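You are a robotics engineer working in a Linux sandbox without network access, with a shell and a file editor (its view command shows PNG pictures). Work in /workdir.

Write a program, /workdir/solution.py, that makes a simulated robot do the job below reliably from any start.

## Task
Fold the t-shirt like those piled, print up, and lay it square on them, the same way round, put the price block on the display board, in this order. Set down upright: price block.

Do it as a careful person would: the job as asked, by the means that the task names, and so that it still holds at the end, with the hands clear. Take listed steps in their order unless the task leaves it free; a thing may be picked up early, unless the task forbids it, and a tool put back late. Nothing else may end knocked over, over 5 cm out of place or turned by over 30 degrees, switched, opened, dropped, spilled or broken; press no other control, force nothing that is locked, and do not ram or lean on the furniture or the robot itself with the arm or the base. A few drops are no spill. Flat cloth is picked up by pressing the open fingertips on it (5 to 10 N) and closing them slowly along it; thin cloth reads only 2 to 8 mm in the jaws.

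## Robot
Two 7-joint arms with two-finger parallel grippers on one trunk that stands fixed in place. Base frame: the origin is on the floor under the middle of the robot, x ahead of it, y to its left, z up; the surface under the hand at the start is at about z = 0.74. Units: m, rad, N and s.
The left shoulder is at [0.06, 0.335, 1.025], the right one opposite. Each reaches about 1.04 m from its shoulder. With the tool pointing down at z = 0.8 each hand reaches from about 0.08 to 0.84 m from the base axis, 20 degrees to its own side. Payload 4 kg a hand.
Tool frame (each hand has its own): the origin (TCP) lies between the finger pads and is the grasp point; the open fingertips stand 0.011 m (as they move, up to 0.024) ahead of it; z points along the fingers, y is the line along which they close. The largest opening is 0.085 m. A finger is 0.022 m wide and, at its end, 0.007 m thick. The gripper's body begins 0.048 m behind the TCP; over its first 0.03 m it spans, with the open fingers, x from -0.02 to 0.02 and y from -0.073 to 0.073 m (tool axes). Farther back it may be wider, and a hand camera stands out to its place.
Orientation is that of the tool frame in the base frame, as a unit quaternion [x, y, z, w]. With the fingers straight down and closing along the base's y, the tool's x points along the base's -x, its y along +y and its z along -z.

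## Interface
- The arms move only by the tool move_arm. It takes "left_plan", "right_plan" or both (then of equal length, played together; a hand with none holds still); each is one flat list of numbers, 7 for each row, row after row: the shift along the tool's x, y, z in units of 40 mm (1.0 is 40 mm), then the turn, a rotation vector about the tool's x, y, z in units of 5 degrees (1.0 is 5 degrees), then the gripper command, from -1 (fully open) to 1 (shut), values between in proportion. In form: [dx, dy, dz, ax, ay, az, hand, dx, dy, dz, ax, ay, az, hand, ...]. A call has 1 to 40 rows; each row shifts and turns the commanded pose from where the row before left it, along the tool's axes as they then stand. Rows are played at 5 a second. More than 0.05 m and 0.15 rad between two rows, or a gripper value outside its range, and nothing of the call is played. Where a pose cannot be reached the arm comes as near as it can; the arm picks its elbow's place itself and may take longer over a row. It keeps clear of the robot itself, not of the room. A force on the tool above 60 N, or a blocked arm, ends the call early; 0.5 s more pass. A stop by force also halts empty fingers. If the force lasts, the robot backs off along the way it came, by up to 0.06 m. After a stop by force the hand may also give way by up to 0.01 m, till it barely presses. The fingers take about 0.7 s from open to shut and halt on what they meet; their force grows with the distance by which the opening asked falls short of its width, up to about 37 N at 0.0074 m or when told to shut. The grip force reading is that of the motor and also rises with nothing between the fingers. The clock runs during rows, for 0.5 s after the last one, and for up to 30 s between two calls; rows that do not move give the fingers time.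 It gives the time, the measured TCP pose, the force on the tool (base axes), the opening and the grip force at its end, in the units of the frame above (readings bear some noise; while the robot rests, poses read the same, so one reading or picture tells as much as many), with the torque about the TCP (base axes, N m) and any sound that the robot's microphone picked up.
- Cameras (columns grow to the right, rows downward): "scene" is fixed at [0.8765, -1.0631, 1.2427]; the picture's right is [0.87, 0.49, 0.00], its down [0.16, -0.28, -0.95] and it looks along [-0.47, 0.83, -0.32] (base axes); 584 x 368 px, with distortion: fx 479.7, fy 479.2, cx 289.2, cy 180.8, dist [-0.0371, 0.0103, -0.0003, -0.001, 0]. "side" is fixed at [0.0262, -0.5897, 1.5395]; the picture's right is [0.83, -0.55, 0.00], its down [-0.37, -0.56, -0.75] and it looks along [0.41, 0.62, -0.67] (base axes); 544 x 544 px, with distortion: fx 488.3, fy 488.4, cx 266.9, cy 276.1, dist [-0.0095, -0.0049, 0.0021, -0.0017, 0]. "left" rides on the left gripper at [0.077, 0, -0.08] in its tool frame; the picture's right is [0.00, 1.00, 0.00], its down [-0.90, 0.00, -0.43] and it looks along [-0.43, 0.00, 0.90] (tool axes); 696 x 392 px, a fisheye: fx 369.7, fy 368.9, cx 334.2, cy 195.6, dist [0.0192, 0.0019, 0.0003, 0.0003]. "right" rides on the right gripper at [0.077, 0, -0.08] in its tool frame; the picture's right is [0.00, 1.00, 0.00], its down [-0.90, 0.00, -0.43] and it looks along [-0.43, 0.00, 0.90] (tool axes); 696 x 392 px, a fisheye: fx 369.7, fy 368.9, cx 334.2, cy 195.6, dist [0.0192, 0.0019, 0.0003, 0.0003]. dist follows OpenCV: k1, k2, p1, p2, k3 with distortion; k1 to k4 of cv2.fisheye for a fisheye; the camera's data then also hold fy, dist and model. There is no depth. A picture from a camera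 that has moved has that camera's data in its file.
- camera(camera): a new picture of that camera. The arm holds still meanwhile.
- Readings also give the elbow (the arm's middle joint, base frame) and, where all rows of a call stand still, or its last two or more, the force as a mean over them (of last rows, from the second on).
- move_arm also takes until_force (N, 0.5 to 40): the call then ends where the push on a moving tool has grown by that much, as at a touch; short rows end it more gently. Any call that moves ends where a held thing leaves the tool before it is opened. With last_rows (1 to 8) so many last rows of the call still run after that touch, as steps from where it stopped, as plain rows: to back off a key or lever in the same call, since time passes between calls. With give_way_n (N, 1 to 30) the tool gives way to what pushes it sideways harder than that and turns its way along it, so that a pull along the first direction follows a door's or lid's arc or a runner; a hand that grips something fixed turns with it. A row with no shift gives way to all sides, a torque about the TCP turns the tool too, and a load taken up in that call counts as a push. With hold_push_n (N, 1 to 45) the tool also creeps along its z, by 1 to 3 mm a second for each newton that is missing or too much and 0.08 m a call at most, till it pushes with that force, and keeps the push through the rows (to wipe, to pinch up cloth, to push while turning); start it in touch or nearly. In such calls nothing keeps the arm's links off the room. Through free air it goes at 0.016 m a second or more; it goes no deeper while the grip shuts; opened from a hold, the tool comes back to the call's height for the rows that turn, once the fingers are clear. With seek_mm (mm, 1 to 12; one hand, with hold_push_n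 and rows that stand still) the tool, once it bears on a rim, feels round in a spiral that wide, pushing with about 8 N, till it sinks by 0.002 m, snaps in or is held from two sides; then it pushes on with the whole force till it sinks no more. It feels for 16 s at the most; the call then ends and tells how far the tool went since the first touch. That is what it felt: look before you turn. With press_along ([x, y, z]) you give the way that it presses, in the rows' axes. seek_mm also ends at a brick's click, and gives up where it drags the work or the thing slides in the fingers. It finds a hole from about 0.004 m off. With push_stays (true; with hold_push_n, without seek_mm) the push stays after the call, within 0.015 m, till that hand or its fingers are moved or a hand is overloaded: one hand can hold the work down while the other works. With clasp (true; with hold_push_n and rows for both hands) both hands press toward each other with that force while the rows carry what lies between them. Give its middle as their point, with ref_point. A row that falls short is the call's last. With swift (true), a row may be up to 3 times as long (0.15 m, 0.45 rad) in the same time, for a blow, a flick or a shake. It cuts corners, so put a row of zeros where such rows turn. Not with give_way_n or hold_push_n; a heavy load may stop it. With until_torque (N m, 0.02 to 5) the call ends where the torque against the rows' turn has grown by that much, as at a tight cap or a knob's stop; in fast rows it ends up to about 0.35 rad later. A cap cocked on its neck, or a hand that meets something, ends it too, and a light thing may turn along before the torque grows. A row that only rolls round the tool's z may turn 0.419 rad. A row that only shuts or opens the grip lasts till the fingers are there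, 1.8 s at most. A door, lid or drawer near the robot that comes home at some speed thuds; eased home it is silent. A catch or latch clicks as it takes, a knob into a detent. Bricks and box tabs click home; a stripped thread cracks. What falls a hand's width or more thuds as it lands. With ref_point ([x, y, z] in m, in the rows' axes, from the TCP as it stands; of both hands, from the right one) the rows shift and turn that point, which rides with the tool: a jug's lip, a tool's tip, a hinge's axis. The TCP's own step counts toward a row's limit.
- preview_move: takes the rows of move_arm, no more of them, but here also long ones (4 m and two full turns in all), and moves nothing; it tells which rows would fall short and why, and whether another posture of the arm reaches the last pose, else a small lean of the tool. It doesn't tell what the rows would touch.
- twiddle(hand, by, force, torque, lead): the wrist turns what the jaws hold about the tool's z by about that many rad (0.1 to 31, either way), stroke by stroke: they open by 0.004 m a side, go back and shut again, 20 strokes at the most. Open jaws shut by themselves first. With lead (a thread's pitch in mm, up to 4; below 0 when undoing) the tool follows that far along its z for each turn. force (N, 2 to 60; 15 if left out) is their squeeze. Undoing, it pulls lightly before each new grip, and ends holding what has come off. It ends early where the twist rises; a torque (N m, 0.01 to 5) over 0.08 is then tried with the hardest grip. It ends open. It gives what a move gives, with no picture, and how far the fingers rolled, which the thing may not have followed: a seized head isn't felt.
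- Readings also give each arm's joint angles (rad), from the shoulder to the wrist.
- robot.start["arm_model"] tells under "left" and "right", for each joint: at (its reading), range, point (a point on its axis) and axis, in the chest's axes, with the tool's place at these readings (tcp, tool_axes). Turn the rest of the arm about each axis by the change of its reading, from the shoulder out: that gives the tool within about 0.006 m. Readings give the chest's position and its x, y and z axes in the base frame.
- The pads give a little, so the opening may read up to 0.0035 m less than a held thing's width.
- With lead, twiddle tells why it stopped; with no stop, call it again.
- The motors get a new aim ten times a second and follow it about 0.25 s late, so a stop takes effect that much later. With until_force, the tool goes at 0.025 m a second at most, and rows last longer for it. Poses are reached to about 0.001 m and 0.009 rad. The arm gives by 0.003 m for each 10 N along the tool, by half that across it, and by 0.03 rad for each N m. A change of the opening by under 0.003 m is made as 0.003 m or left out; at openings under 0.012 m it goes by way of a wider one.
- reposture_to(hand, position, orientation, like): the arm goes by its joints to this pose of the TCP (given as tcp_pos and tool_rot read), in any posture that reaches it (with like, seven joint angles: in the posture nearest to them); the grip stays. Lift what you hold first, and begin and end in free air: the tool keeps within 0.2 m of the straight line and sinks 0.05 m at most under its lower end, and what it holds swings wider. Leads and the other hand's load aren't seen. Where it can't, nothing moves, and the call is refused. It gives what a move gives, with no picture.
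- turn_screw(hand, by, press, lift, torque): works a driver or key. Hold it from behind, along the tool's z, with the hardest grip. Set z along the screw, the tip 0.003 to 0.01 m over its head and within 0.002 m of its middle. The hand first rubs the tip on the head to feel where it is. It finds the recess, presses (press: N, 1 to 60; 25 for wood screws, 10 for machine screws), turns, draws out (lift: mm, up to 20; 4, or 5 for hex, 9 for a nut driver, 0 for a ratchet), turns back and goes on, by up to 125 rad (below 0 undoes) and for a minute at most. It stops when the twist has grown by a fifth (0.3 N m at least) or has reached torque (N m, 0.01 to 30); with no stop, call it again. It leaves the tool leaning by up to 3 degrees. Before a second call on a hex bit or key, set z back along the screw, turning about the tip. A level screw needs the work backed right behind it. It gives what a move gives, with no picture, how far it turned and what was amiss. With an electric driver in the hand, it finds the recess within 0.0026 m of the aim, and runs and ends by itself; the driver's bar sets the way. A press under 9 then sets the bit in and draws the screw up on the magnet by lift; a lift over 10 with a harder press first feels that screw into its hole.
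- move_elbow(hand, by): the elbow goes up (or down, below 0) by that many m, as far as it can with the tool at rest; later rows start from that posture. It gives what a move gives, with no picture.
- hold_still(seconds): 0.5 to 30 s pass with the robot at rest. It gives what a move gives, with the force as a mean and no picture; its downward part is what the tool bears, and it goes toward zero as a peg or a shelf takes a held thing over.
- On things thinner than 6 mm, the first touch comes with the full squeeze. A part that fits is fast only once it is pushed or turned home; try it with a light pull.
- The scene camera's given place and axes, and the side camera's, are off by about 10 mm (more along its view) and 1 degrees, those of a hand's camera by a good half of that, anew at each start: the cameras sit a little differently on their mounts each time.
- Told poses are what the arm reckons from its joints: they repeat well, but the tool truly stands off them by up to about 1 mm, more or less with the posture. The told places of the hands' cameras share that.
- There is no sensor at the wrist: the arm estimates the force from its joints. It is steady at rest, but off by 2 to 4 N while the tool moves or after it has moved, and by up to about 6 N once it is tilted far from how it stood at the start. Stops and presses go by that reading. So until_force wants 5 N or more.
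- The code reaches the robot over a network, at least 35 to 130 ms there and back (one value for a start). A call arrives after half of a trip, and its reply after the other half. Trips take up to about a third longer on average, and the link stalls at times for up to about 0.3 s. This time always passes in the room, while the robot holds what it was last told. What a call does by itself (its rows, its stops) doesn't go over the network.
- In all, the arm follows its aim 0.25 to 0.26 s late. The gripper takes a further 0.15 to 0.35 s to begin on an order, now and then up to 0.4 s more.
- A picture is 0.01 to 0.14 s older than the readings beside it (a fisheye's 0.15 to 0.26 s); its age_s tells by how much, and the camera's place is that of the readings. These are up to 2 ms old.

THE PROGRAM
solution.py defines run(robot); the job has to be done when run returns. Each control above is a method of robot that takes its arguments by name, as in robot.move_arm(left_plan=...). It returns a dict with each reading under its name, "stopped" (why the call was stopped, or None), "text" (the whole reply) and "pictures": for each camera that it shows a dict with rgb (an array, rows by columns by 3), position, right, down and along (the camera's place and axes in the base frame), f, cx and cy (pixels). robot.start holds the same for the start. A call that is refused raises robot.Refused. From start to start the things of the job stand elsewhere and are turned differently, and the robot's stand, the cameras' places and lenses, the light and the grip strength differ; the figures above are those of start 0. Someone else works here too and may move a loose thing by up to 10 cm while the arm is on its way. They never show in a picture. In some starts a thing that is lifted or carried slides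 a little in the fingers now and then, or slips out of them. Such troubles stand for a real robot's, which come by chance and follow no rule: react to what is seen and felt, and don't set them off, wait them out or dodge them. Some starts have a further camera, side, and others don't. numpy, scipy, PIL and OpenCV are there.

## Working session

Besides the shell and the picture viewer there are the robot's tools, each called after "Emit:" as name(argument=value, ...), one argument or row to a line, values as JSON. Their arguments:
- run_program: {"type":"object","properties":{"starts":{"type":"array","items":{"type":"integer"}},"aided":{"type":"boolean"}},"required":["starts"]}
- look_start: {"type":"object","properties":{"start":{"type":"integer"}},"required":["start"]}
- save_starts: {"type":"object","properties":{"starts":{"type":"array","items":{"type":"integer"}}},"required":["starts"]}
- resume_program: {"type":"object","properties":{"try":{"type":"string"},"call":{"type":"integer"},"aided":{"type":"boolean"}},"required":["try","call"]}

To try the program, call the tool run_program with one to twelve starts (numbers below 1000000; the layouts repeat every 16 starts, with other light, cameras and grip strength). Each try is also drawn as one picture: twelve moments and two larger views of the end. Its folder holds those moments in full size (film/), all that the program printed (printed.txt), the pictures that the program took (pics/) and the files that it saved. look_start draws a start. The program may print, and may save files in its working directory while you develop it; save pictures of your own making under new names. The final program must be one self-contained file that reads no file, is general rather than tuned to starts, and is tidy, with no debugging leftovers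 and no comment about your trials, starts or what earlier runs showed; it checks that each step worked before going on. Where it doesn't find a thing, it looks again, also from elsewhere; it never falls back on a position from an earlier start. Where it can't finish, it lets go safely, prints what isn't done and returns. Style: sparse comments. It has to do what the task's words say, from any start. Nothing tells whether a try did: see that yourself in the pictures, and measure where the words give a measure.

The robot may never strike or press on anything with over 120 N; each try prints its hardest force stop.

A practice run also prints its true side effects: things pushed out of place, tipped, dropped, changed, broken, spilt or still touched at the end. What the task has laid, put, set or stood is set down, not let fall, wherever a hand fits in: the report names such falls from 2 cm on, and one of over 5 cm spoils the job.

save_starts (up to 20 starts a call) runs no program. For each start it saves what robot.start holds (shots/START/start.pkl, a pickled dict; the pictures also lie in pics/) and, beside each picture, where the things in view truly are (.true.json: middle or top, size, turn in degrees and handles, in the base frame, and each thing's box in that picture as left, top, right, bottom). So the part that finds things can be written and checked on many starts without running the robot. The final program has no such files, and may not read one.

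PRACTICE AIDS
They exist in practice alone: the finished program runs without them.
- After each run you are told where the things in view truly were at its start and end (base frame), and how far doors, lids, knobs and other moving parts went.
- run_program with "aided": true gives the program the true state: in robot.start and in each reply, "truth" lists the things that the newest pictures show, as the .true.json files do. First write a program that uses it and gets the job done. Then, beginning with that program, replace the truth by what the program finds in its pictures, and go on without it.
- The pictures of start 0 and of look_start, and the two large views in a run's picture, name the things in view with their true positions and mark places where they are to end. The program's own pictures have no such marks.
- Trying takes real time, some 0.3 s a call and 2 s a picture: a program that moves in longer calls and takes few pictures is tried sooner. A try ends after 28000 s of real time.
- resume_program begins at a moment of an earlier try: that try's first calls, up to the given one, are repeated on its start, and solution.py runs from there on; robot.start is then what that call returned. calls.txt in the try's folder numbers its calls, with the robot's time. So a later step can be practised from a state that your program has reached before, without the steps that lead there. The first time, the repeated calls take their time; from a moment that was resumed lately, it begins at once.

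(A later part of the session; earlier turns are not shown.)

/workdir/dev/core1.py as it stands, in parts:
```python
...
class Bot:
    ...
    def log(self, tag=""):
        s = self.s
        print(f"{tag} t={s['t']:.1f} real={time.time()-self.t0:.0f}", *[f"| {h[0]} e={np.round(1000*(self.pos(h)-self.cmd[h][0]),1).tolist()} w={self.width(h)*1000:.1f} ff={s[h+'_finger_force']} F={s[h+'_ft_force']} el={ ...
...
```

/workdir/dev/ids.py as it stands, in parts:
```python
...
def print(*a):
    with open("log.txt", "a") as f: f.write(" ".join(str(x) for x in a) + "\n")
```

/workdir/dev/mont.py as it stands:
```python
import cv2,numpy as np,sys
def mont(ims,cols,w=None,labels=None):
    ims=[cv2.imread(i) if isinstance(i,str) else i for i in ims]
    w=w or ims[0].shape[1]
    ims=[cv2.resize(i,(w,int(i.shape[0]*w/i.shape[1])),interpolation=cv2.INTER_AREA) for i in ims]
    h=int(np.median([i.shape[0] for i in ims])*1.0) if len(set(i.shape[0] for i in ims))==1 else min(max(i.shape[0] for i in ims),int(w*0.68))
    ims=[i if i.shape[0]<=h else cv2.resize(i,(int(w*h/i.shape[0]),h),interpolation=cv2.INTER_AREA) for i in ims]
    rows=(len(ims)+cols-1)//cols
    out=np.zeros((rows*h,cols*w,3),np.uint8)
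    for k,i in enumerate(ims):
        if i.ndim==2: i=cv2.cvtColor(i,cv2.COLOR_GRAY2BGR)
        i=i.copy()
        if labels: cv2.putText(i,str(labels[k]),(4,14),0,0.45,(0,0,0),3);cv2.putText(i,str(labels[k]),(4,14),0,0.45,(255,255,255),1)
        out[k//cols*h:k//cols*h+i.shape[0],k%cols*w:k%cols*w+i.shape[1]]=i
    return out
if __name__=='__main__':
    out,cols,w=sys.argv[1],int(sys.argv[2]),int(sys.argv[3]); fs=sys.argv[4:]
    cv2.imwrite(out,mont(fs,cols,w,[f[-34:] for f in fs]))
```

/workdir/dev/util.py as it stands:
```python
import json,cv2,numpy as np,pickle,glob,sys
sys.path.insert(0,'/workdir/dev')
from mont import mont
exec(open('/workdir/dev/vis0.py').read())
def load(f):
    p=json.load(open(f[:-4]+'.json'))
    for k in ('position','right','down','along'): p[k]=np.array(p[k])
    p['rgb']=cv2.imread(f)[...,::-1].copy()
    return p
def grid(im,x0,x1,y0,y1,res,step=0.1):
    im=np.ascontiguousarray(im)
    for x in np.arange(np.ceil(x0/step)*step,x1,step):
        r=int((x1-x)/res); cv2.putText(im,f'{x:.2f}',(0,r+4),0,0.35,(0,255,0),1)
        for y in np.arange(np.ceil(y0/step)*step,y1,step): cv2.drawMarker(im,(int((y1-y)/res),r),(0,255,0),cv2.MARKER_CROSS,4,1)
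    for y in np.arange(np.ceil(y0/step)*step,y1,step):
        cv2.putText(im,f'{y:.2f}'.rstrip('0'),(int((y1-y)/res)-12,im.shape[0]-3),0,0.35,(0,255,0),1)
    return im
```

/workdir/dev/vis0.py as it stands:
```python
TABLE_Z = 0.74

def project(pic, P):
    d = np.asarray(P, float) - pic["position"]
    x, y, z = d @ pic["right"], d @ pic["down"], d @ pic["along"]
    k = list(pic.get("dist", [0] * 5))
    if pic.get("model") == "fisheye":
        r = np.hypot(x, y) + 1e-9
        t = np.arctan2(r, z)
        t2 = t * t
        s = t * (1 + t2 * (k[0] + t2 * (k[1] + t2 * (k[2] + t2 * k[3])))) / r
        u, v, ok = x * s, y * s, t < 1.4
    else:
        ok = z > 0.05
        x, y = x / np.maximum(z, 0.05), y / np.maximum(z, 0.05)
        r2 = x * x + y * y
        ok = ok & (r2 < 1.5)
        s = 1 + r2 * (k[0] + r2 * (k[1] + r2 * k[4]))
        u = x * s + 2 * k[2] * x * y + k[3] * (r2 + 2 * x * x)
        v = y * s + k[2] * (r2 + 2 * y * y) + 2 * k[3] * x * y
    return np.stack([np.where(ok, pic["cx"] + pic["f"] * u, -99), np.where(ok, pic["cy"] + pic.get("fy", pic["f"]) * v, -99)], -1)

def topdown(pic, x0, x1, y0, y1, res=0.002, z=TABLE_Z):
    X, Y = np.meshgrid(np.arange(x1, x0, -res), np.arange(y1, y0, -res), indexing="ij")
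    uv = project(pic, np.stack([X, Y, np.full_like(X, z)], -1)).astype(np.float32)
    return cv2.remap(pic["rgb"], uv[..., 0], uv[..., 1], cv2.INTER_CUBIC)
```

View /workdir/start0/pics/000_side.png

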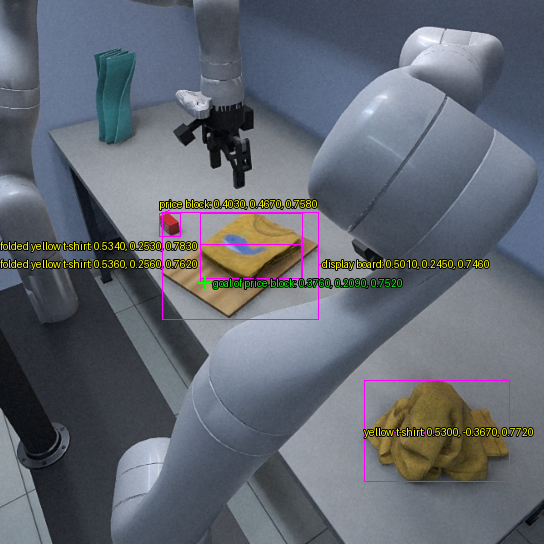

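```bash
cd /workdir; ls runs; cat runs/006_start0/log.txt | cut -c1-420; cat shots/0/pics/*side*.true.json | head -120
```

```text
002_start0
003_start14
004_start0
004_start14
004_start4
004_start6
005_start0
005_start1
005_start13
005_start14
005_start16
005_start17
005_start4
005_start6
005_start7
005_start9
006_start0
006_start1
006_start13
006_start14
006_start15
006_start16
006_start17
006_start4
006_start6
006_start7
006_start8
006_start9
pinch t=6.4 real=15 | l e=[0.6, -1.3, 2.9] w=3.9 ff=13.0 F=[1.6, -1.3, 4.3] el=1.20 o=[8, -13, -59] | r e=[-1.1, -0.3, -0.2] w=40.0 ff=0.0 F=[-1.3, -0.4, -0.2] el=1.33 o=[0, 0, -11]
   truth [[0.434, -0.36, 0.742], [0.493, -0.329, 0.742], [0.596, -0.384, 0.741], [0.457, -0.168, 0.864]] [0.553, -0.268, 0.742] 0.25 0.876
pinch t=10.9 real=62 | l e=[-0.6, -0.8, -0.3] w=3.9 ff=13.5 F=[-0.5, -1.5, 1.0] el=1.34 o=[8, -13, -59] | r e=[0.5, -1.0, 2.3] w=2.8 ff=36.7 F=[1.2, -1.6, 1.6] el=1.30 o=[0, 0, -11]
laid t=17.9 real=141 | l e=[0.0, -1.1, 0.1] w=3.7 ff=11.4 F=[-0.3, -4.8, 0.2] el=1.28 o=[0, -35, -60] | r e=[0.0, -0.3, 1.1] w=2.8 ff=37.2 F=[1.3, 2.5, -1.2] el=1.25 o=[0, 35, 60]
   truth [[0.759, 0.023, 0.742], [0.777, -0.271, 0.742], [0.513, -0.383, 0.757], [0.522, 0.041, 0.766]] [0.613, -0.173, 0.746] 0.65 0.78
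pinch t=29.8 real=189 | l e=[0.6, -1.8, 4.4] w=4.8 ff=36.5 F=[-0.5, -1.9, 7.4] el=1.29 o=[2, -15, -64] | r e=[-0.4, -0.2, 0.6] w=0.0 ff=30.0 F=[-1.1, 1.4, 0.4] el=1.26 o=[-2, 15, 76]
   truth [[0.741, 0.104, 0.742], [0.739, -0.203, 0.742], [0.491, -0.267, 0.755], [0.546, 0.048, 0.946]] [0.6, -0.096, 0.816] 0.49 0.962
   !! ['right hand out of reach, approached as far as the arm can: row 5 (row 5: joint 4 at its end (1 is at the shoulder); short by 0.018 m and 0.052 rad)'] [1.072, 0.6, 0.223, 2.328, -0.473, -0.405, 0.689] [-0.935, 0.611, -0.721, 2.527, 0.199, -0.321, 1.527]
   !! ['right hand out of reach, approached as far as the arm can: row 3 (row 3: joint 4 at its end (1 is at the shoulder); short by 0.017 m and 0.0 rad)'] [1.148, 0.578, 0.25, 2.36, -0.532, -0.407, 0.698] [-1.023, 0.637, -0.84, 2.534, -0.031, -0.304, 1.761]
   truth [[0.68, 0.12, 0.75], [0.74, -0.184, 0.742], [0.486, -0.263, 0.755], [0.405, 0.045, 0.743]] [0.552, -0.083, 0.764] 0.6 0.793
pinch t=44.0 real=277 | l e=[-1.2, -0.2, 0.3] w=40.0 ff=0.0 F=[-1.4, -1.5, 1.8] el=1.42 o=[0, -10, 0] | r e=[0.4, 0.6, 1.4] w=2.8 ff=37.1 F=[-0.9, 0.1, 2.8] el=1.34 o=[-3, 10, 18]
folded t=46.9 real=297 | l e=[-1.2, -0.2, 0.3] w=40.0 ff=0.0 F=[-0.3, -0.6, 0.9] el=1.42 o=[0, -10, 0] | r e=[0.7, -0.5, 0.1] w=2.3 ff=36.6 F=[-0.1, -2.6, -0.3] el=1.21 o=[0, -45, 18]
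   truth [[0.68, 0.12, 0.75], [0.742, -0.183, 0.742], [0.448, -0.144, 0.774], [0.405, 0.045, 0.743]] [0.547, -0.088, 0.762] 0.59 0.789
   truth [[0.68, 0.12, 0.75], [0.742, -0.183, 0.742], [0.447, -0.137, 0.748], [0.405, 0.045, 0.743]] [0.547, -0.088, 0.762] 0.59 0.79
pinch t=57.7 real=333 | l e=[1.1, -2.1, 3.5] w=3.7 ff=37.0 F=[-1.8, -3.3, 11.3] el=1.36 o=[3, -10, 18] | r e=[0.5, 0.4, -0.3] w=40.5 ff=0.1 F=[-0.6, -1.0, -2.6] el=1.38 o=[0, 0, 0]
folded t=60.5 real=355 | l e=[0.4, -0.4, -0.3] w=3.2 ff=36.4 F=[1.0, -0.7, 2.8] el=1.13 o=[8, 35, 18] | r e=[0.6, 0.5, -0.3] w=40.5 ff=0.0 F=[-0.4, -0.5, -2.9] el=1.38 o=[0, 0, 0]
   truth [[0.661, 0.117, 0.752], [0.744, -0.181, 0.742], [0.447, -0.138, 0.746], [0.447, -0.091, 0.779]] [0.546, -0.091, 0.764] 0.52 0.801
   truth [[0.661, 0.118, 0.751], [0.744, -0.181, 0.742], [0.447, -0.138, 0.746], [0.447, -0.077, 0.786]] [0.546, -0.09, 0.764] 0.53 0.803
   truth [[0.661, 0.118, 0.751], [0.744, -0.181, 0.742], [0.447, -0.138, 0.746], [0.447, -0.077, 0.786]] [0.546, -0.09, 0.764] 0.53 0.803
pinch t=70.7 real=391 | l e=[-0.1, -0.4, 1.8] w=2.3 ff=36.8 F=[1.1, -2.9, 3.3] el=1.26 o=[4, -11, 18] | r e=[0.7, 0.4, 0.5] w=2.3 ff=36.7 F=[-0.5, 0.5, 0.7] el=1.15 o=[-4, 11, 18]
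half t=77.9 real=440 | l e=[-0.2, -0.1, 0.5] w=2.3 ff=36.5 F=[-0.6, -3.1, 0.4] el=1.21 o=[50, -12, 18] | r e=[0.5, -0.4, -1.5] w=2.3 ff=36.3 F=[-1.5, -2.0, 0.2] el=1.20 o=[50, 12, 18]
   truth [[0.544, 0.009, 0.794], [0.628, -0.183, 0.757], [0.446, -0.14, 0.746], [0.448, -0.067, 0.787]] [0.547, -0.093, 0.764] 0.38 0.802
   truth [[0.544, 0.009, 0.794], [0.628, -0.183, 0.757], [0.446, -0.14, 0.746], [0.448, -0.067, 0.787]] [0.547, -0.093, 0.764] 0.38 0.802
pinch t=89.1 real=474 | l e=[-0.6, -1.7, 2.5] w=3.9 ff=37.1 F=[1.1, -2.7, 5.2] el=1.13 o=[-6, -15, -72] | r e=[-0.3, 0.3, -0.6] w=40.0 ff=0.0 F=[0.7, -0.3, -0.8] el=1.32 o=[0, 0, 0]
carry t=94.2 real=504 | l e=[-1.1, -2.1, 1.1] w=3.7 ff=37.0 F=[0.1, -2.9, 1.7] el=1.32 o=[0, 0, -74] | r e=[-0.2, 0.2, -0.7] w=40.0 ff=0.0 F=[0.7, 0.0, -1.2] el=1.32 o=[0, 0, 0]
   truth [[0.637, 0.225, 0.978], [0.674, 0.194, 0.969], [0.66, 0.107, 0.752], [0.609, 0.159, 0.817]] [0.664, 0.167, 0.763] 0.18 1.086
   !! ['left hand out of reach, approached as far as the arm can: row 12 (row 12: joint 4 at its end (1 is at the shoulder); short by 0.005 m and 0.017 rad)'] [0.265, 0.766, -0.723, 2.529, 1.929, 1.323, -1.367] [0.482, 0.766, 1.419, 1.641, -0.761, 1.419, 1.021]
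placed t=98.6 real=540 | l e=[0.0, 0.0, 0.0] w=3.7 ff=37.4 F=[3.3, -0.4, -1.1] el=1.33 o=[48, 14, -74] | r e=[-0.2, 0.2, -0.7] w=40.0 ff=0.1 F=[0.9, 0.0, -1.3] el=1.32 o=[0, 0, 0]
   !! ['left hand out of reach, approached as far as the arm can: row 4 (row 4: joint 4, 6 at its end (1 is at the shoulder); short by 0.021 m and 0.0 rad)'] [0.044, 1.225, -1.431, 2.527, 1.749, 2.049, -1.227] [0.482, 0.766, 1.419, 1.641, -0.761, 1.419, 1.021]
   truth [[0.511, 0.223, 0.795], [0.542, 0.191, 0.796], [0.678, 0.097, 0.746], [0.603, 0.173, 0.811]] [0.665, 0.163, 0.754] 0.28 0.842
end t=102.5 real=563 | l e=[-1.0, 0.6, 0.6] w=85.1 ff=0.0 F=[2.4, -0.6, 0.2] el=1.26 o=[25, 0, 0] | r e=[-0.2, 0.3, -0.7] w=40.0 ff=0.1 F=[1.3, -0.2, -0.6] el=1.32 o=[0, 0, 0]
{"time_s": 0.0, "things": [{"name": "yellow t-shirt", "centre": [0.53, -0.367, 0.772], "corners": [[0.418, -0.35, 0.744], [0.612, -0.464, 0.748], [0.638, -0.378, 0.742], [0.432, -0.295, 0.743]], "top_z": 0.851, "own_corners": [[0.456, -0.396, 0.741], [0.523, -0.366, 0.741], [0.608, -0.445, 0.741], [0.454, -0.311, 0.741]], "lies_open": 0.2, "neck": [0.617, -0.363, 0.745], "box": [364, 380, 509, 481]}, {"name": "price block", "centre": [0.403, 0.467, 0.758], "size": [0.056, 0.03, 0.036], "yaw": -84.0, "tilt": 0, "foot_top_z": [0.74, 0.776], "box": [159, 213, 180, 236]}, {"name": "display board", "top": [0.376, 0.209, 0.752], "size": [0.23, 0.08], "yaw": -74.0}, {"name": "folded yellow t-shirt", "centre": [0.534, 0.253, 0.783], "size": [0.189, 0.229, 0.021], "yaw": -73.0, "tilt": 0, "foot_top_z": [0.773, 0.793], "box": [200, 213, 302, 278]}, {"name": "folded yellow t-shirt", "centre": [0.536, 0.256, 0.762], "size": [0.189, 0.229, 0.021], "yaw": -74.0, "tilt": 0, "foot_top_z": [0.752, 0.773], "box": [200, 244, 301, 283]}, {"name": "display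 board", "centre": [0.501, 0.245, 0.746], "size": [0.23, 0.34, 0.012], "yaw": -74.0, "tilt": 0, "foot_top_z": [0.74, 0.752], "box": [162, 212, 318, 319]}]}
```

```bash
cd /workdir; ls runs/006_start0/pics/*.png; cat > /tmp/a.py <<'E'
import sys; sys.path.insert(0,'/workdir/dev')
from util import *
ims=[]
for s in (0,16,14,7,4,1,17,13):
    fs=[f for f in sorted(glob.glob(f'/workdir/runs/006_start{s}/pics/*right.png')) if '/000_' not in f]
    p=load(fs[1]); c=p['position']
    t=topdown(p,c[0]-0.22,c[0]+0.28,c[1]-0.28,c[1]+0.28,0.00112,0.748)
    ims.append(np.ascontiguousarray(t[...,::-1]))
cv2.imwrite('/tmp/m1.jpg',mont(ims,4,500))
E
python3 /tmp/a.py
```

```text
runs/006_start0/pics/000_left.png
runs/006_start0/pics/000_right.png
runs/006_start0/pics/000_scene.png
runs/006_start0/pics/000_side.png
runs/006_start0/pics/005_right.png
runs/006_start0/pics/012_right.png
runs/006_start0/pics/017_scene.png
runs/006_start0/pics/022_right.png
runs/006_start0/pics/027_scene.png
runs/006_start0/pics/031_right.png
runs/006_start0/pics/037_scene.png
runs/006_start0/pics/041_right.png
runs/006_start0/pics/042_scene.png
runs/006_start0/pics/050_right.png
runs/006_start0/pics/051_scene.png
runs/006_start0/pics/056_scene.png
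runs/006_start0/pics/061_left.png
runs/006_start0/pics/062_scene.png
```

View /tmp/m1.jpg

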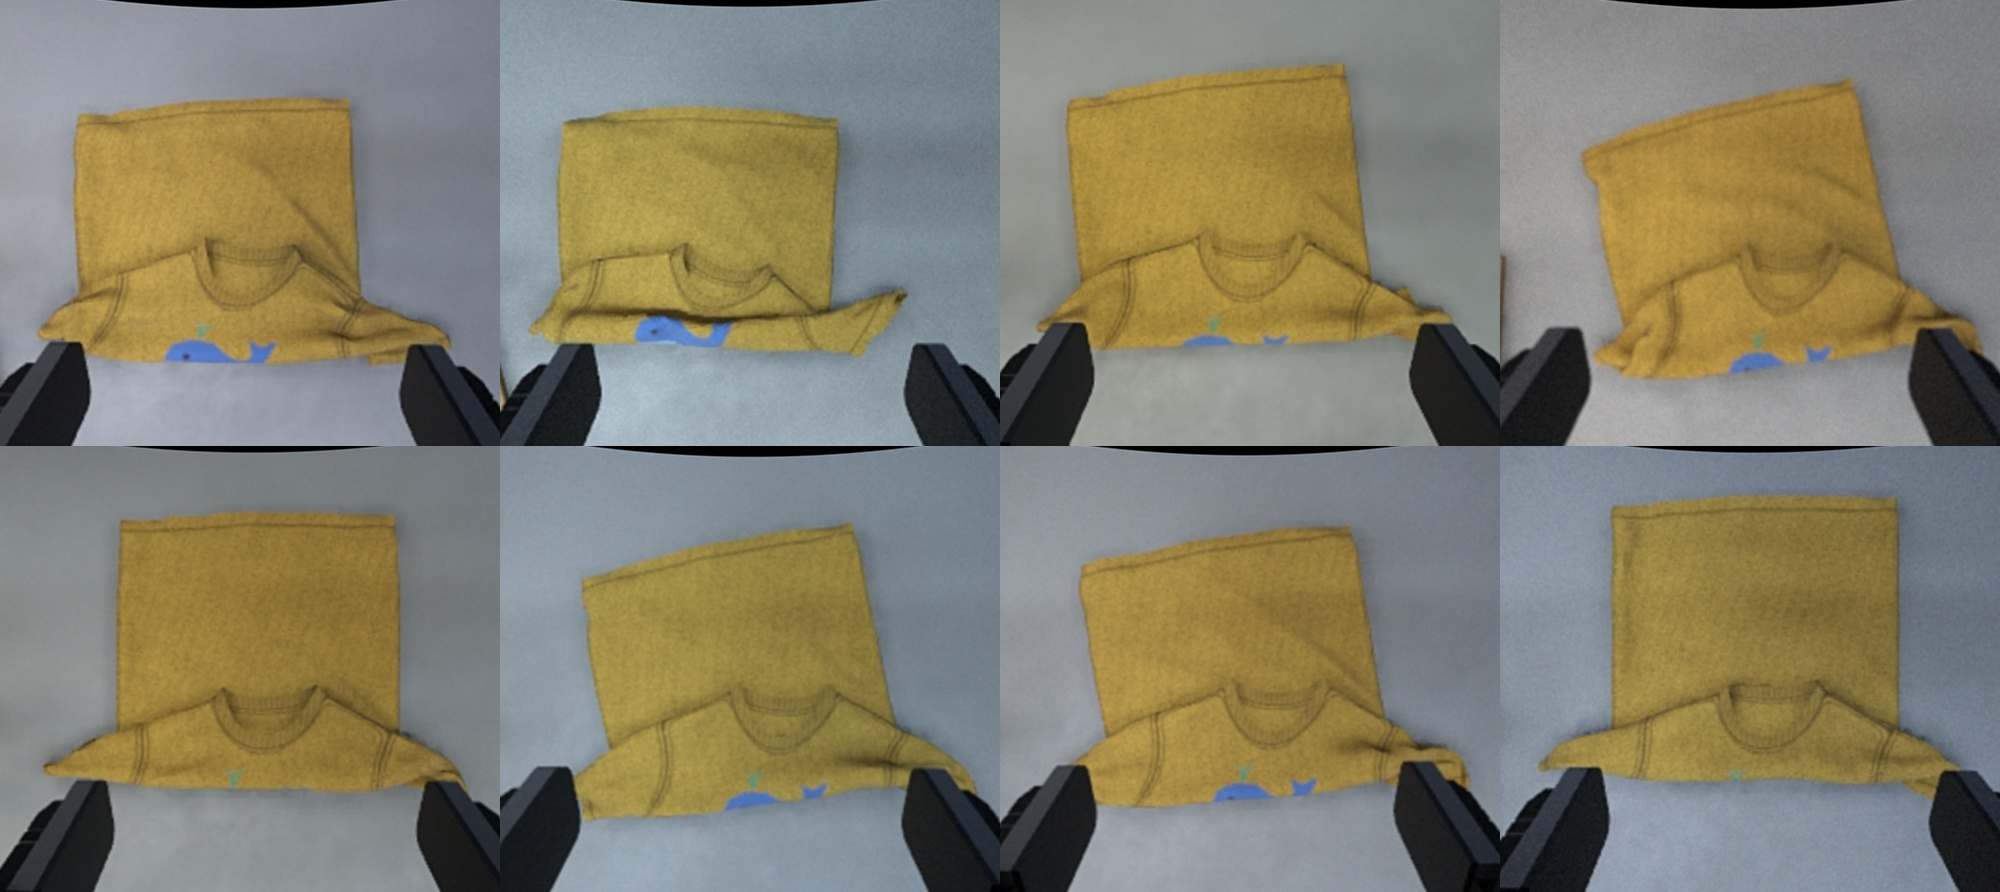

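```bash
cd /workdir; cat dev/e4.py; python3 dev/tops.py 005 1 250 0.6
```

```text
def run(robot):
    b = Bot(robot)
    key = start_id(robot)
    xe, ye = EDGES[key % 16]
    yc = float(np.clip(0, ye + 0.28, ye + 0.41))
    mode, hemclose = {0: ("A", 0), 16: ("B", 0), 14: ("C", 0), 7: ("C", 45), 4: ("B", 45), 1: ("A", 45), 17: ("B", 90), 13: ("A", 90), 9: ("B", 0), 6: ("B", 45)}[key]
    pair, both = open_out(b, xe, yc, hemclose)
    HALF = 0.09
    def overview():
        b.fast(left=W([xe + 0.15, yc + 0.36], 0.2, [0, -10, 0], 0.04), right=view("right", [xe + 0.16, yc], 0.4))
        b.cam("right")
    def mirror(p, sg):
        return p - 2 * (sg * (p - n) @ u - HALF) * sg * u
    if mode == "A":
        b.cam("scene")
        oc, n, u, v = shirt_frame(b)
        for h, sg in (("left", 1), ("right", -1)):
            s = b.st[h]
            b.go(**{h: arc(s, mirror(s[:2], sg), 0.035, [s[3], sg * 10, s[5]], 4)})
            let_go(b, {h: v})
            b.go(**{h: mod(b.st[h], d=[-0.05, sg * 0.12, 0.03])})
    else:
        let_go(b, {h: np.array([1.0, 0]) for h in HANDS})
    overview()
    oc, n, u, v = shirt_frame(b)
    def grasp(h, p, closing, sg):
        return fit(h, W(p, 0, [*(-sg * u * 10), spin_for(h, p, closing)], 0.04), closing + 90)
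    def sleeve_pt(sg):
        return oc[3 if sg > 0 else 2] + 0.02 * v - sg * u * 0.03
    def hem_pt(sg):
        return oc[0 if sg > 0 else 1] - 0.025 * v - sg * u * 0.01
    def fold(sg, **pts):
        ss = {h: grasp(h, p, azim(u), sg) for h, p in pts.items()}
        pinch(b, **ss)
        b.go(**{h: arc(s, mirror(s[:2], sg), 0.3 * np.linalg.norm(mirror(s[:2], sg) - s[:2]), [s[3], sg * 25, s[5]]) for h, s in ss.items()}); b.log("folded")
        b.cam("side")
        let_go(b, {h: -sg * u for h in pts})
    for h, sg in (("left", 1), ("right", -1)):
        if mode == "C":
            fold(sg, **{h: sleeve_pt(sg), HANDS[sg > 0]: hem_pt(sg)})
        else:
            if h == "left": b.fast(right=W([xe + 0.15, yc - 0.3], 0.2, [0, 0, 0], 0.04))
            fold(sg, **{h: sleeve_pt(sg)})
        overview()
        oc = shirt_frame(b)[0]
    if mode == "B":
        for h, sg in (("right", -1), ("left", 1)):
            if h == "left": b.fast(right=W([xe + 0.15, yc - 0.3], 0.2, [0, 0, 0], 0.04))
            fold(sg, **{h: hem_pt(sg)})
        overview()
    b.cam("scene"); b.log("end")
```

View /tmp/m1.jpg

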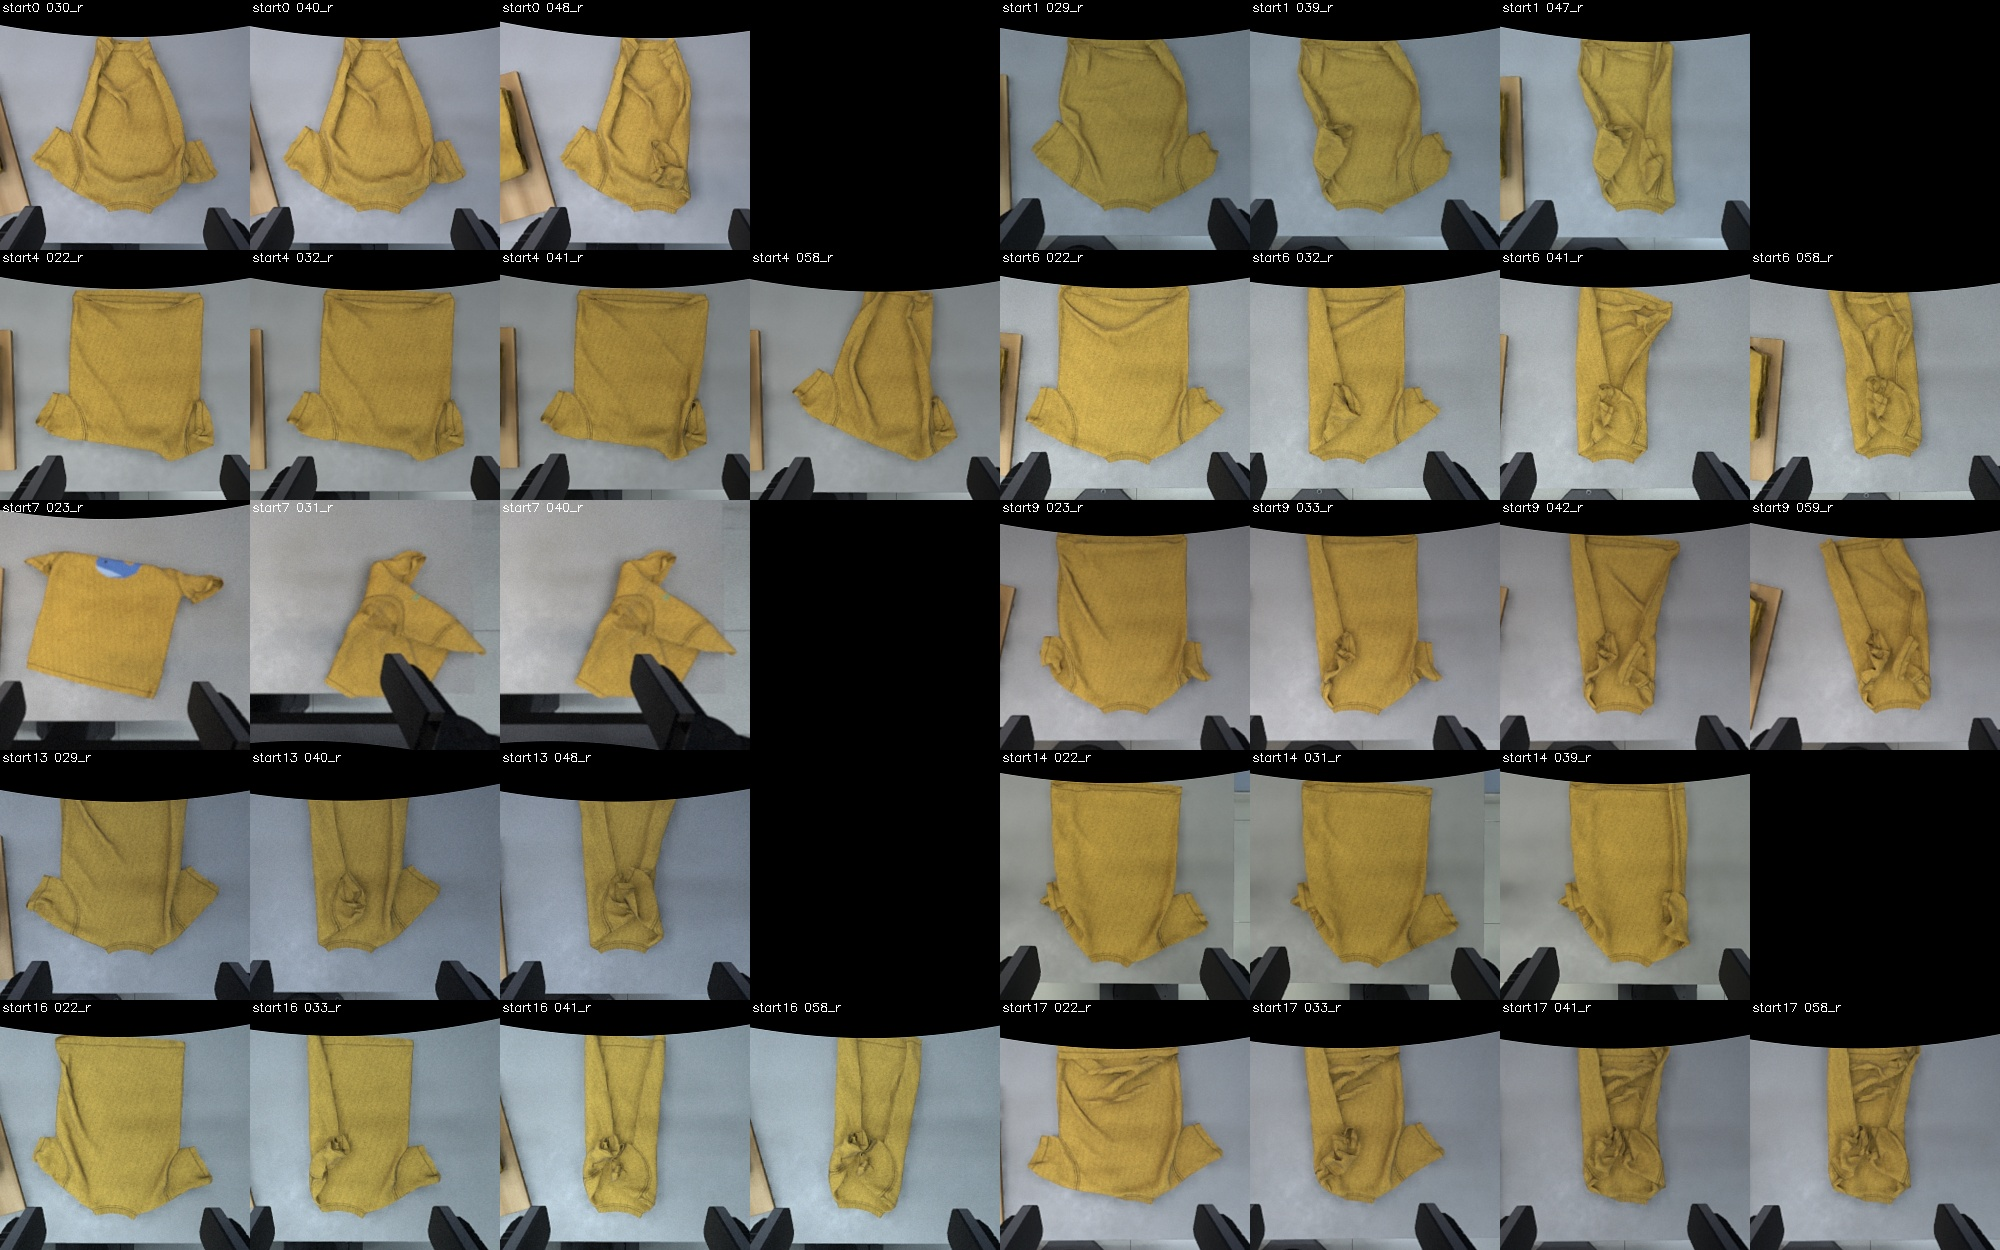

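```bash
cd /workdir; cat > /tmp/a.py <<'E'
import sys; sys.path.insert(0,'/workdir/dev')
from util import *
ims=[];lab=[]
for s in (0,1,15,16,17,9,6,4):
    fs=[f for f in sorted(glob.glob(f'/workdir/runs/006_start{s}/pics/*scene.png')) if '/000_' not in f]
    if not fs: continue
    p=load(fs[0]); t=p['rgb'].astype(float)
    m=((t[...,2]<0.45*t[...,0])&(t[...,1]>0.6*t[...,0])).astype(np.uint8)
    n,l,st,ce=cv2.connectedComponentsWithStats(m); k=1+np.argmax(st[1:,4]); c=ce[k]
    ims.append(cv2.resize(cv2.getRectSubPix(p['rgb'],(220,150),(c[0],c[1]-15)),None,fx=2.2,fy=2.2,interpolation=cv2.INTER_CUBIC)[...,::-1].copy()); lab.append(s)
cv2.imwrite('/tmp/m1.jpg',mont(ims,4,480,lab))
E
python3 /tmp/a.py; for s in 0 1 15 16 17 9 6 4; do grep pinch runs/006_start$s/log.txt | sed -n 3p | cut -c1-120; done; python3 - <<'E'
import pickle,json
s=pickle.load(open('/workdir/shots/0/start.pkl','rb'))
print(json.dumps(s['arm_model'],default=str))
E
```

```text
pinch t=29.8 real=189 | l e=[0.6, -1.8, 4.4] w=4.8 ff=36.5 F=[-0.5, -1.9, 7.4] el=1.29 o=[2, -15, -64] | r e=[-0.4, -0.2
pinch t=32.9 real=246 | l e=[0.7, -1.9, 2.9] w=4.5 ff=8.4 F=[2.2, -0.3, 3.8] el=1.15 o=[2, -15, -64] | r e=[0.4, -0.3, -
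pinch t=31.8 real=200 | l e=[1.4, 0.4, 3.9] w=5.9 ff=26.0 F=[-0.2, 0.3, 7.2] el=1.27 o=[2, -15, -64] | r e=[-0.3, 0.2, 0
pinch t=30.5 real=226 | l e=[0.6, 0.5, 0.4] w=3.2 ff=35.3 F=[0.7, 0.2, 0.3] el=1.28 o=[2, -15, -62] | r e=[1.0, -1.0, 0.
pinch t=30.5 real=194 | l e=[0.1, -1.6, -0.2] w=2.8 ff=23.9 F=[-0.6, 0.2, 1.3] el=1.14 o=[7, -25, -62] | r e=[-0.6, -0.4
pinch t=32.5 real=216 | l e=[2.3, 0.2, 2.2] w=2.5 ff=6.6 F=[0.1, -2.7, 3.3] el=1.19 o=[2, -15, -62] | r e=[0.3, -0.6, -0
pinch t=32.9 real=216 | l e=[1.1, 0.1, 1.1] w=3.2 ff=12.3 F=[0.4, 0.2, 5.6] el=1.17 o=[2, -15, -62] | r e=[0.3, 0.0, -0.
pinch t=32.9 real=199 | l e=[0.8, 0.1, 0.2] w=38.5 ff=0.1 F=[-0.5, 0.7, 2.0] el=1.32 o=[0, -10, 0] | r e=[0.9, -0.2, 2.1
{"left": {"at": [0.04381, 0.26861, -0.48887, 1.54636, 0.12863, 1.35717, 2.5953], "range": [[-3.05433, 3.05433], [-2.19911, 2.19911], [-3.05433, 3.05433], [0.03491, 2.53073], [-3.05433, 3.05433], [-2.04204, 2.04204], [-3.05433, 3.05433]], "point": [[0.06, 0.33, -0.1284], [0.0602, 0.3354, 0.0], [0.1163, 0.3393, 0.2028], [0.1689, 0.3314, 0.4065], [0.3401, 0.2203, 0.3634], [0.4285, 0.1665, 0.3411], [0.4287, 0.1663, 0.1736]], "axis": [[0.0, 0.0, -1.0], [0.0437, 0.999, 0.0], [0.2651, -0.0116, 0.9642], [0.491, 0.8622, -0.1246], [0.8361, -0.5066, -0.2106], [0.5183, 0.8552, 0.0007], [0.0016, -0.0001, -1.0]], "slides": [false, false, false, false, false, false, false], "tcp": [0.4289, 0.1663, 0.0316], "tool_axes": [[-1.0, -0.0014, -0.0016], [-0.0014, 1.0, -0.0001], [0.0016, -0.0001, -1.0]]}, "right": {"at": [-0.47159, 0.50283, -1.08263, 1.44129, 0.44227, 1.45822, 2.53527], "range": [[-3.05433, 3.05433], [-2.19911, 2.19911], [-3.05433, 3.05433], [0.03491, 2.53073], [-3.05433, 3.05433], [-2.04204, 2.04204], [-3.05433, 3.05433]], "point": [[0.06, -0.33, -0.1284], [0.0576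, -0.3348, 0.0], [0.145, -0.3865, 0.1843], [0.2323, -0.4277, 0.3714], [0.3994, -0.3046, 0.351], [0.4857, -0.2444, 0.3392], [0.4858, -0.2441, 0.1718]], "axis": [[0.0, 0.0, 1.0], [0.4543, 0.8909, 0.0], [-0.4293, 0.2189, -0.8762], [-0.4764, 0.7694, 0.4256], [-0.8163, -0.5668, 0.111], [-0.5703, 0.8214, 0.0002], [-0.001, -0.0009, 1.0]], "slides": [false, false, false, false, false, false, false], "tcp": [0.4859, -0.244, 0.0297], "tool_axes": [[-1.0, -0.0006, -0.001], [-0.0006, 1.0, 0.0009], [0.001, 0.0009, -1.0]]}}
```

View /tmp/m1.jpg

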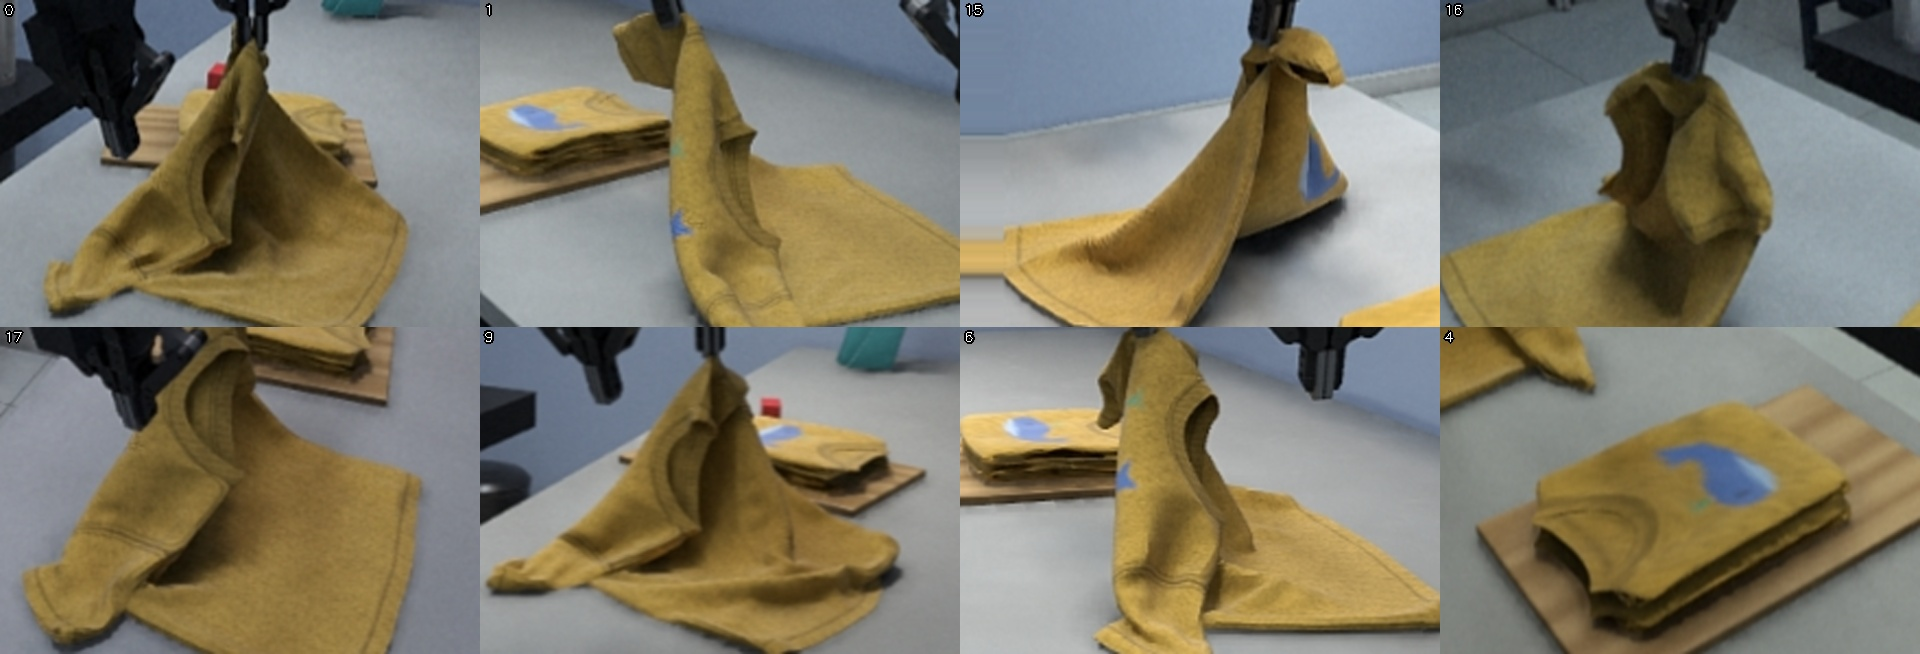

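```bash
cd /workdir; cat > /tmp/a.py <<'E'
import sys; sys.path.insert(0,'/workdir/dev')
from util import *
import re
ims=[]
for s in (4,13):
    fs=[f for f in sorted(glob.glob(f'/workdir/runs/006_start{s}/pics/*right.png')) if '/000_' not in f]
    l=[l for l in open(f'/workdir/runs/006_start{s}/log.txt') if 'truth' in l][1]; print(l)
    v=[float(x) for x in re.findall(r'-?\d+\.?\d*',l)]; n=v[12:15]
    p=load(fs[1])
    t=topdown(p,n[0]-0.14,n[0]+0.06,n[1]-0.25,n[1]+0.25,0.0005,0.749)
    L=t[...,:2].astype(np.float32).sum(2)
    r=1-cv2.GaussianBlur(L,(0,0),2)/cv2.GaussianBlur(L,(0,0),8)
    ims.append(grid(t[...,::-1].copy(),-0.14,0.06,-0.25,0.25,0.0005,0.05))
    ims.append(np.clip(r*1500,0,255).astype(np.uint8))
cv2.imwrite('/tmp/m1.jpg',mont(ims,2,1000))
E
python3 /tmp/a.py
```

```text
   truth [[0.812, -0.205, 0.749], [0.816, -0.51, 0.742], [0.507, -0.588, 0.76], [0.526, -0.14, 0.755]] [0.613, -0.374, 0.746] 0.69 0.772

   truth [[0.832, -0.109, 0.749], [0.842, -0.42, 0.742], [0.516, -0.487, 0.755], [0.559, -0.046, 0.753]] [0.636, -0.286, 0.746] 0.7 0.771
```

View /tmp/m1.jpg

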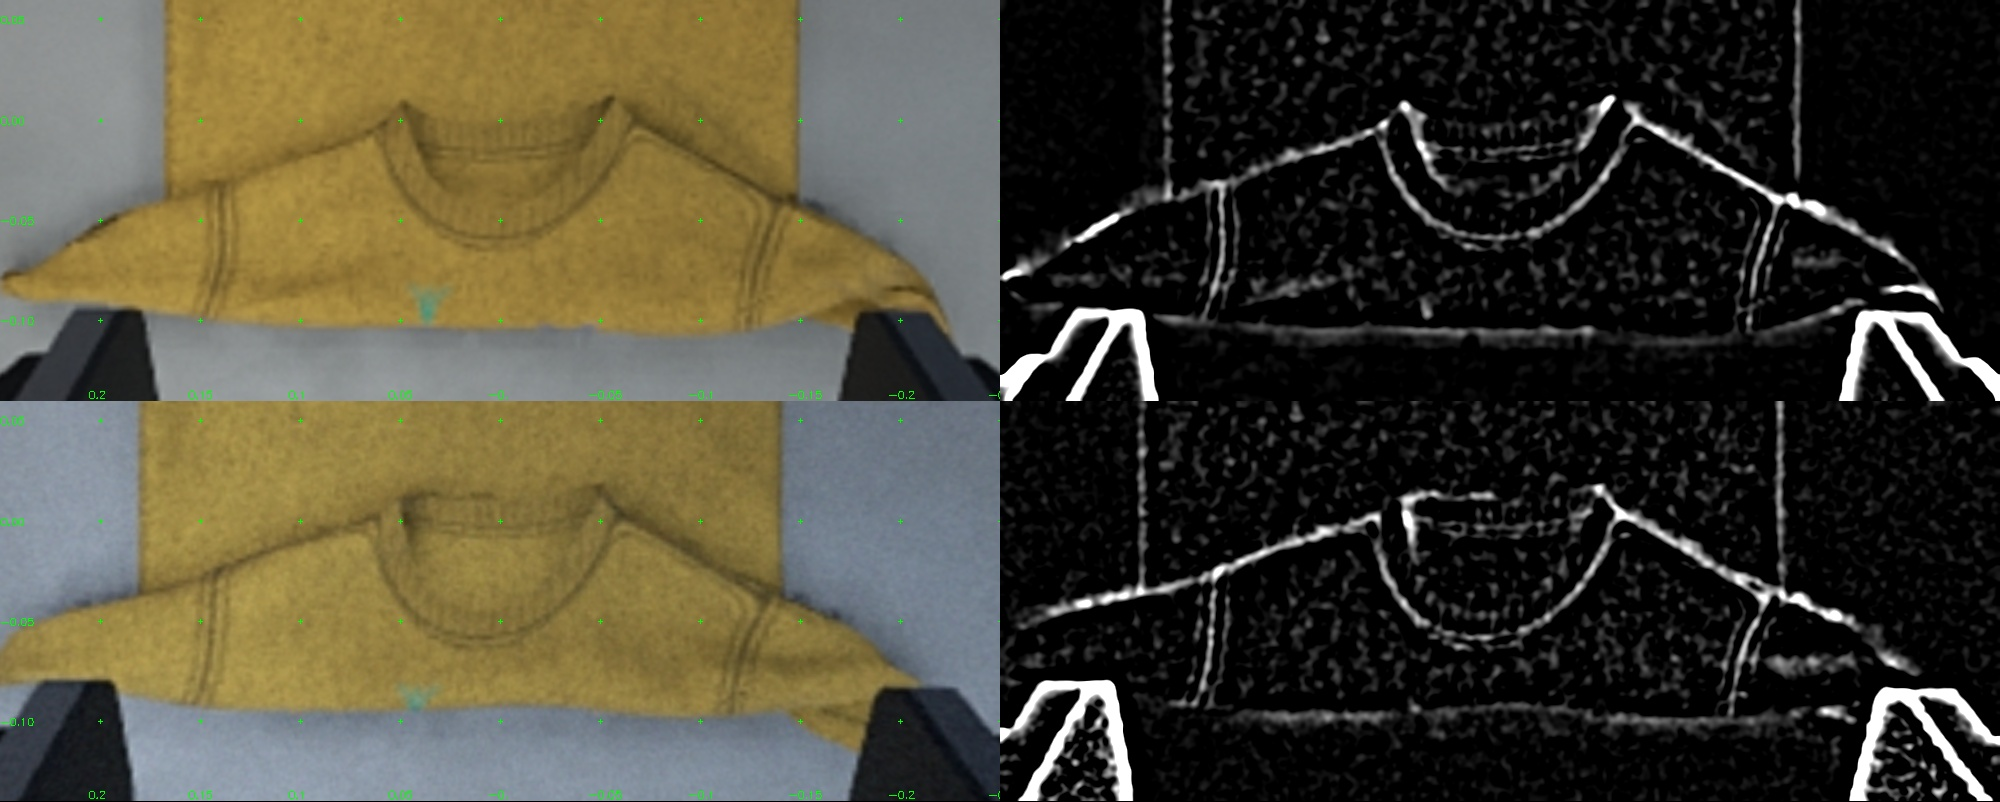

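```bash
cd /workdir; cat > /tmp/a.py <<'E'
import sys; sys.path.insert(0,'/workdir/dev')
from util import *
from scipy.spatial.transform import Rotation as Rot
ims=[]
for s in range(0,20):
    st=pickle.load(open(f'/workdir/shots/{s}/start.pkl','rb'))
    for h in ('left','right'):
        p=st['pictures'][h]; R=Rot.from_quat(st[h+'_tool_rot']).as_matrix(); t=np.array(st[h+'_tcp_pos'])
        for k in ('position','right','down','along'): p[k]=np.array(p[k])
        if s<8 and h=='left': print(s,h,np.round(R.T@(p['position']-t),4),np.round(R.T@p['along'],3),p['rgb'].shape,p['f'],p['cx'],p['cy'],p.get('model'),st[h+'_gripper_width'])
        im=p['rgb'][...,::-1].copy()
        im=(255*(im/255.)**0.6).astype(np.uint8)
        for x in (-0.011,0.011):
            for y in (-0.0425,0.0425):
              for z in (0.011,-0.026):
                uv=project(p,t+R@[x,y,z]); cv2.circle(im,tuple(int(round(a)) for a in uv),2,(0,0,255),-1)
        if s<3: ims.append(im)
cv2.imwrite('/tmp/m1.jpg',mont(ims,3,660))
E
python3 /tmp/a.py
```

```text
0 left [ 0.0771 -0.0007 -0.08  ] [-0.43   0.     0.903] (392, 696, 3) 369.7 334.2 195.6 fisheye 0.0851
1 left [ 0.0778 -0.0001 -0.08  ] [-0.431 -0.001  0.902] (392, 696, 3) 369.7 334.2 195.6 fisheye 0.0853
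2 left [ 0.0764 -0.0003 -0.0801] [-0.43  -0.     0.903] (392, 696, 3) 369.7 334.2 195.6 fisheye 0.0851
3 left [ 0.0765  0.0001 -0.08  ] [-0.43  -0.001  0.903] (392, 696, 3) 369.7 334.2 195.6 fisheye 0.0852
4 left [ 0.0768  0.0002 -0.0802] [-0.431 -0.001  0.902] (392, 696, 3) 369.7 334.2 195.6 fisheye 0.0853
5 left [ 0.0762 -0.0001 -0.0799] [-0.43  -0.     0.903] (392, 696, 3) 369.7 334.2 195.6 fisheye 0.0851
6 left [ 0.0775 -0.0001 -0.0799] [-0.43  -0.001  0.903] (392, 696, 3) 369.7 334.2 195.6 fisheye 0.0853
7 left [ 0.0774 -0.0001 -0.0799] [-0.431  0.     0.902] (392, 696, 3) 369.7 334.2 195.6 fisheye 0.0851
```

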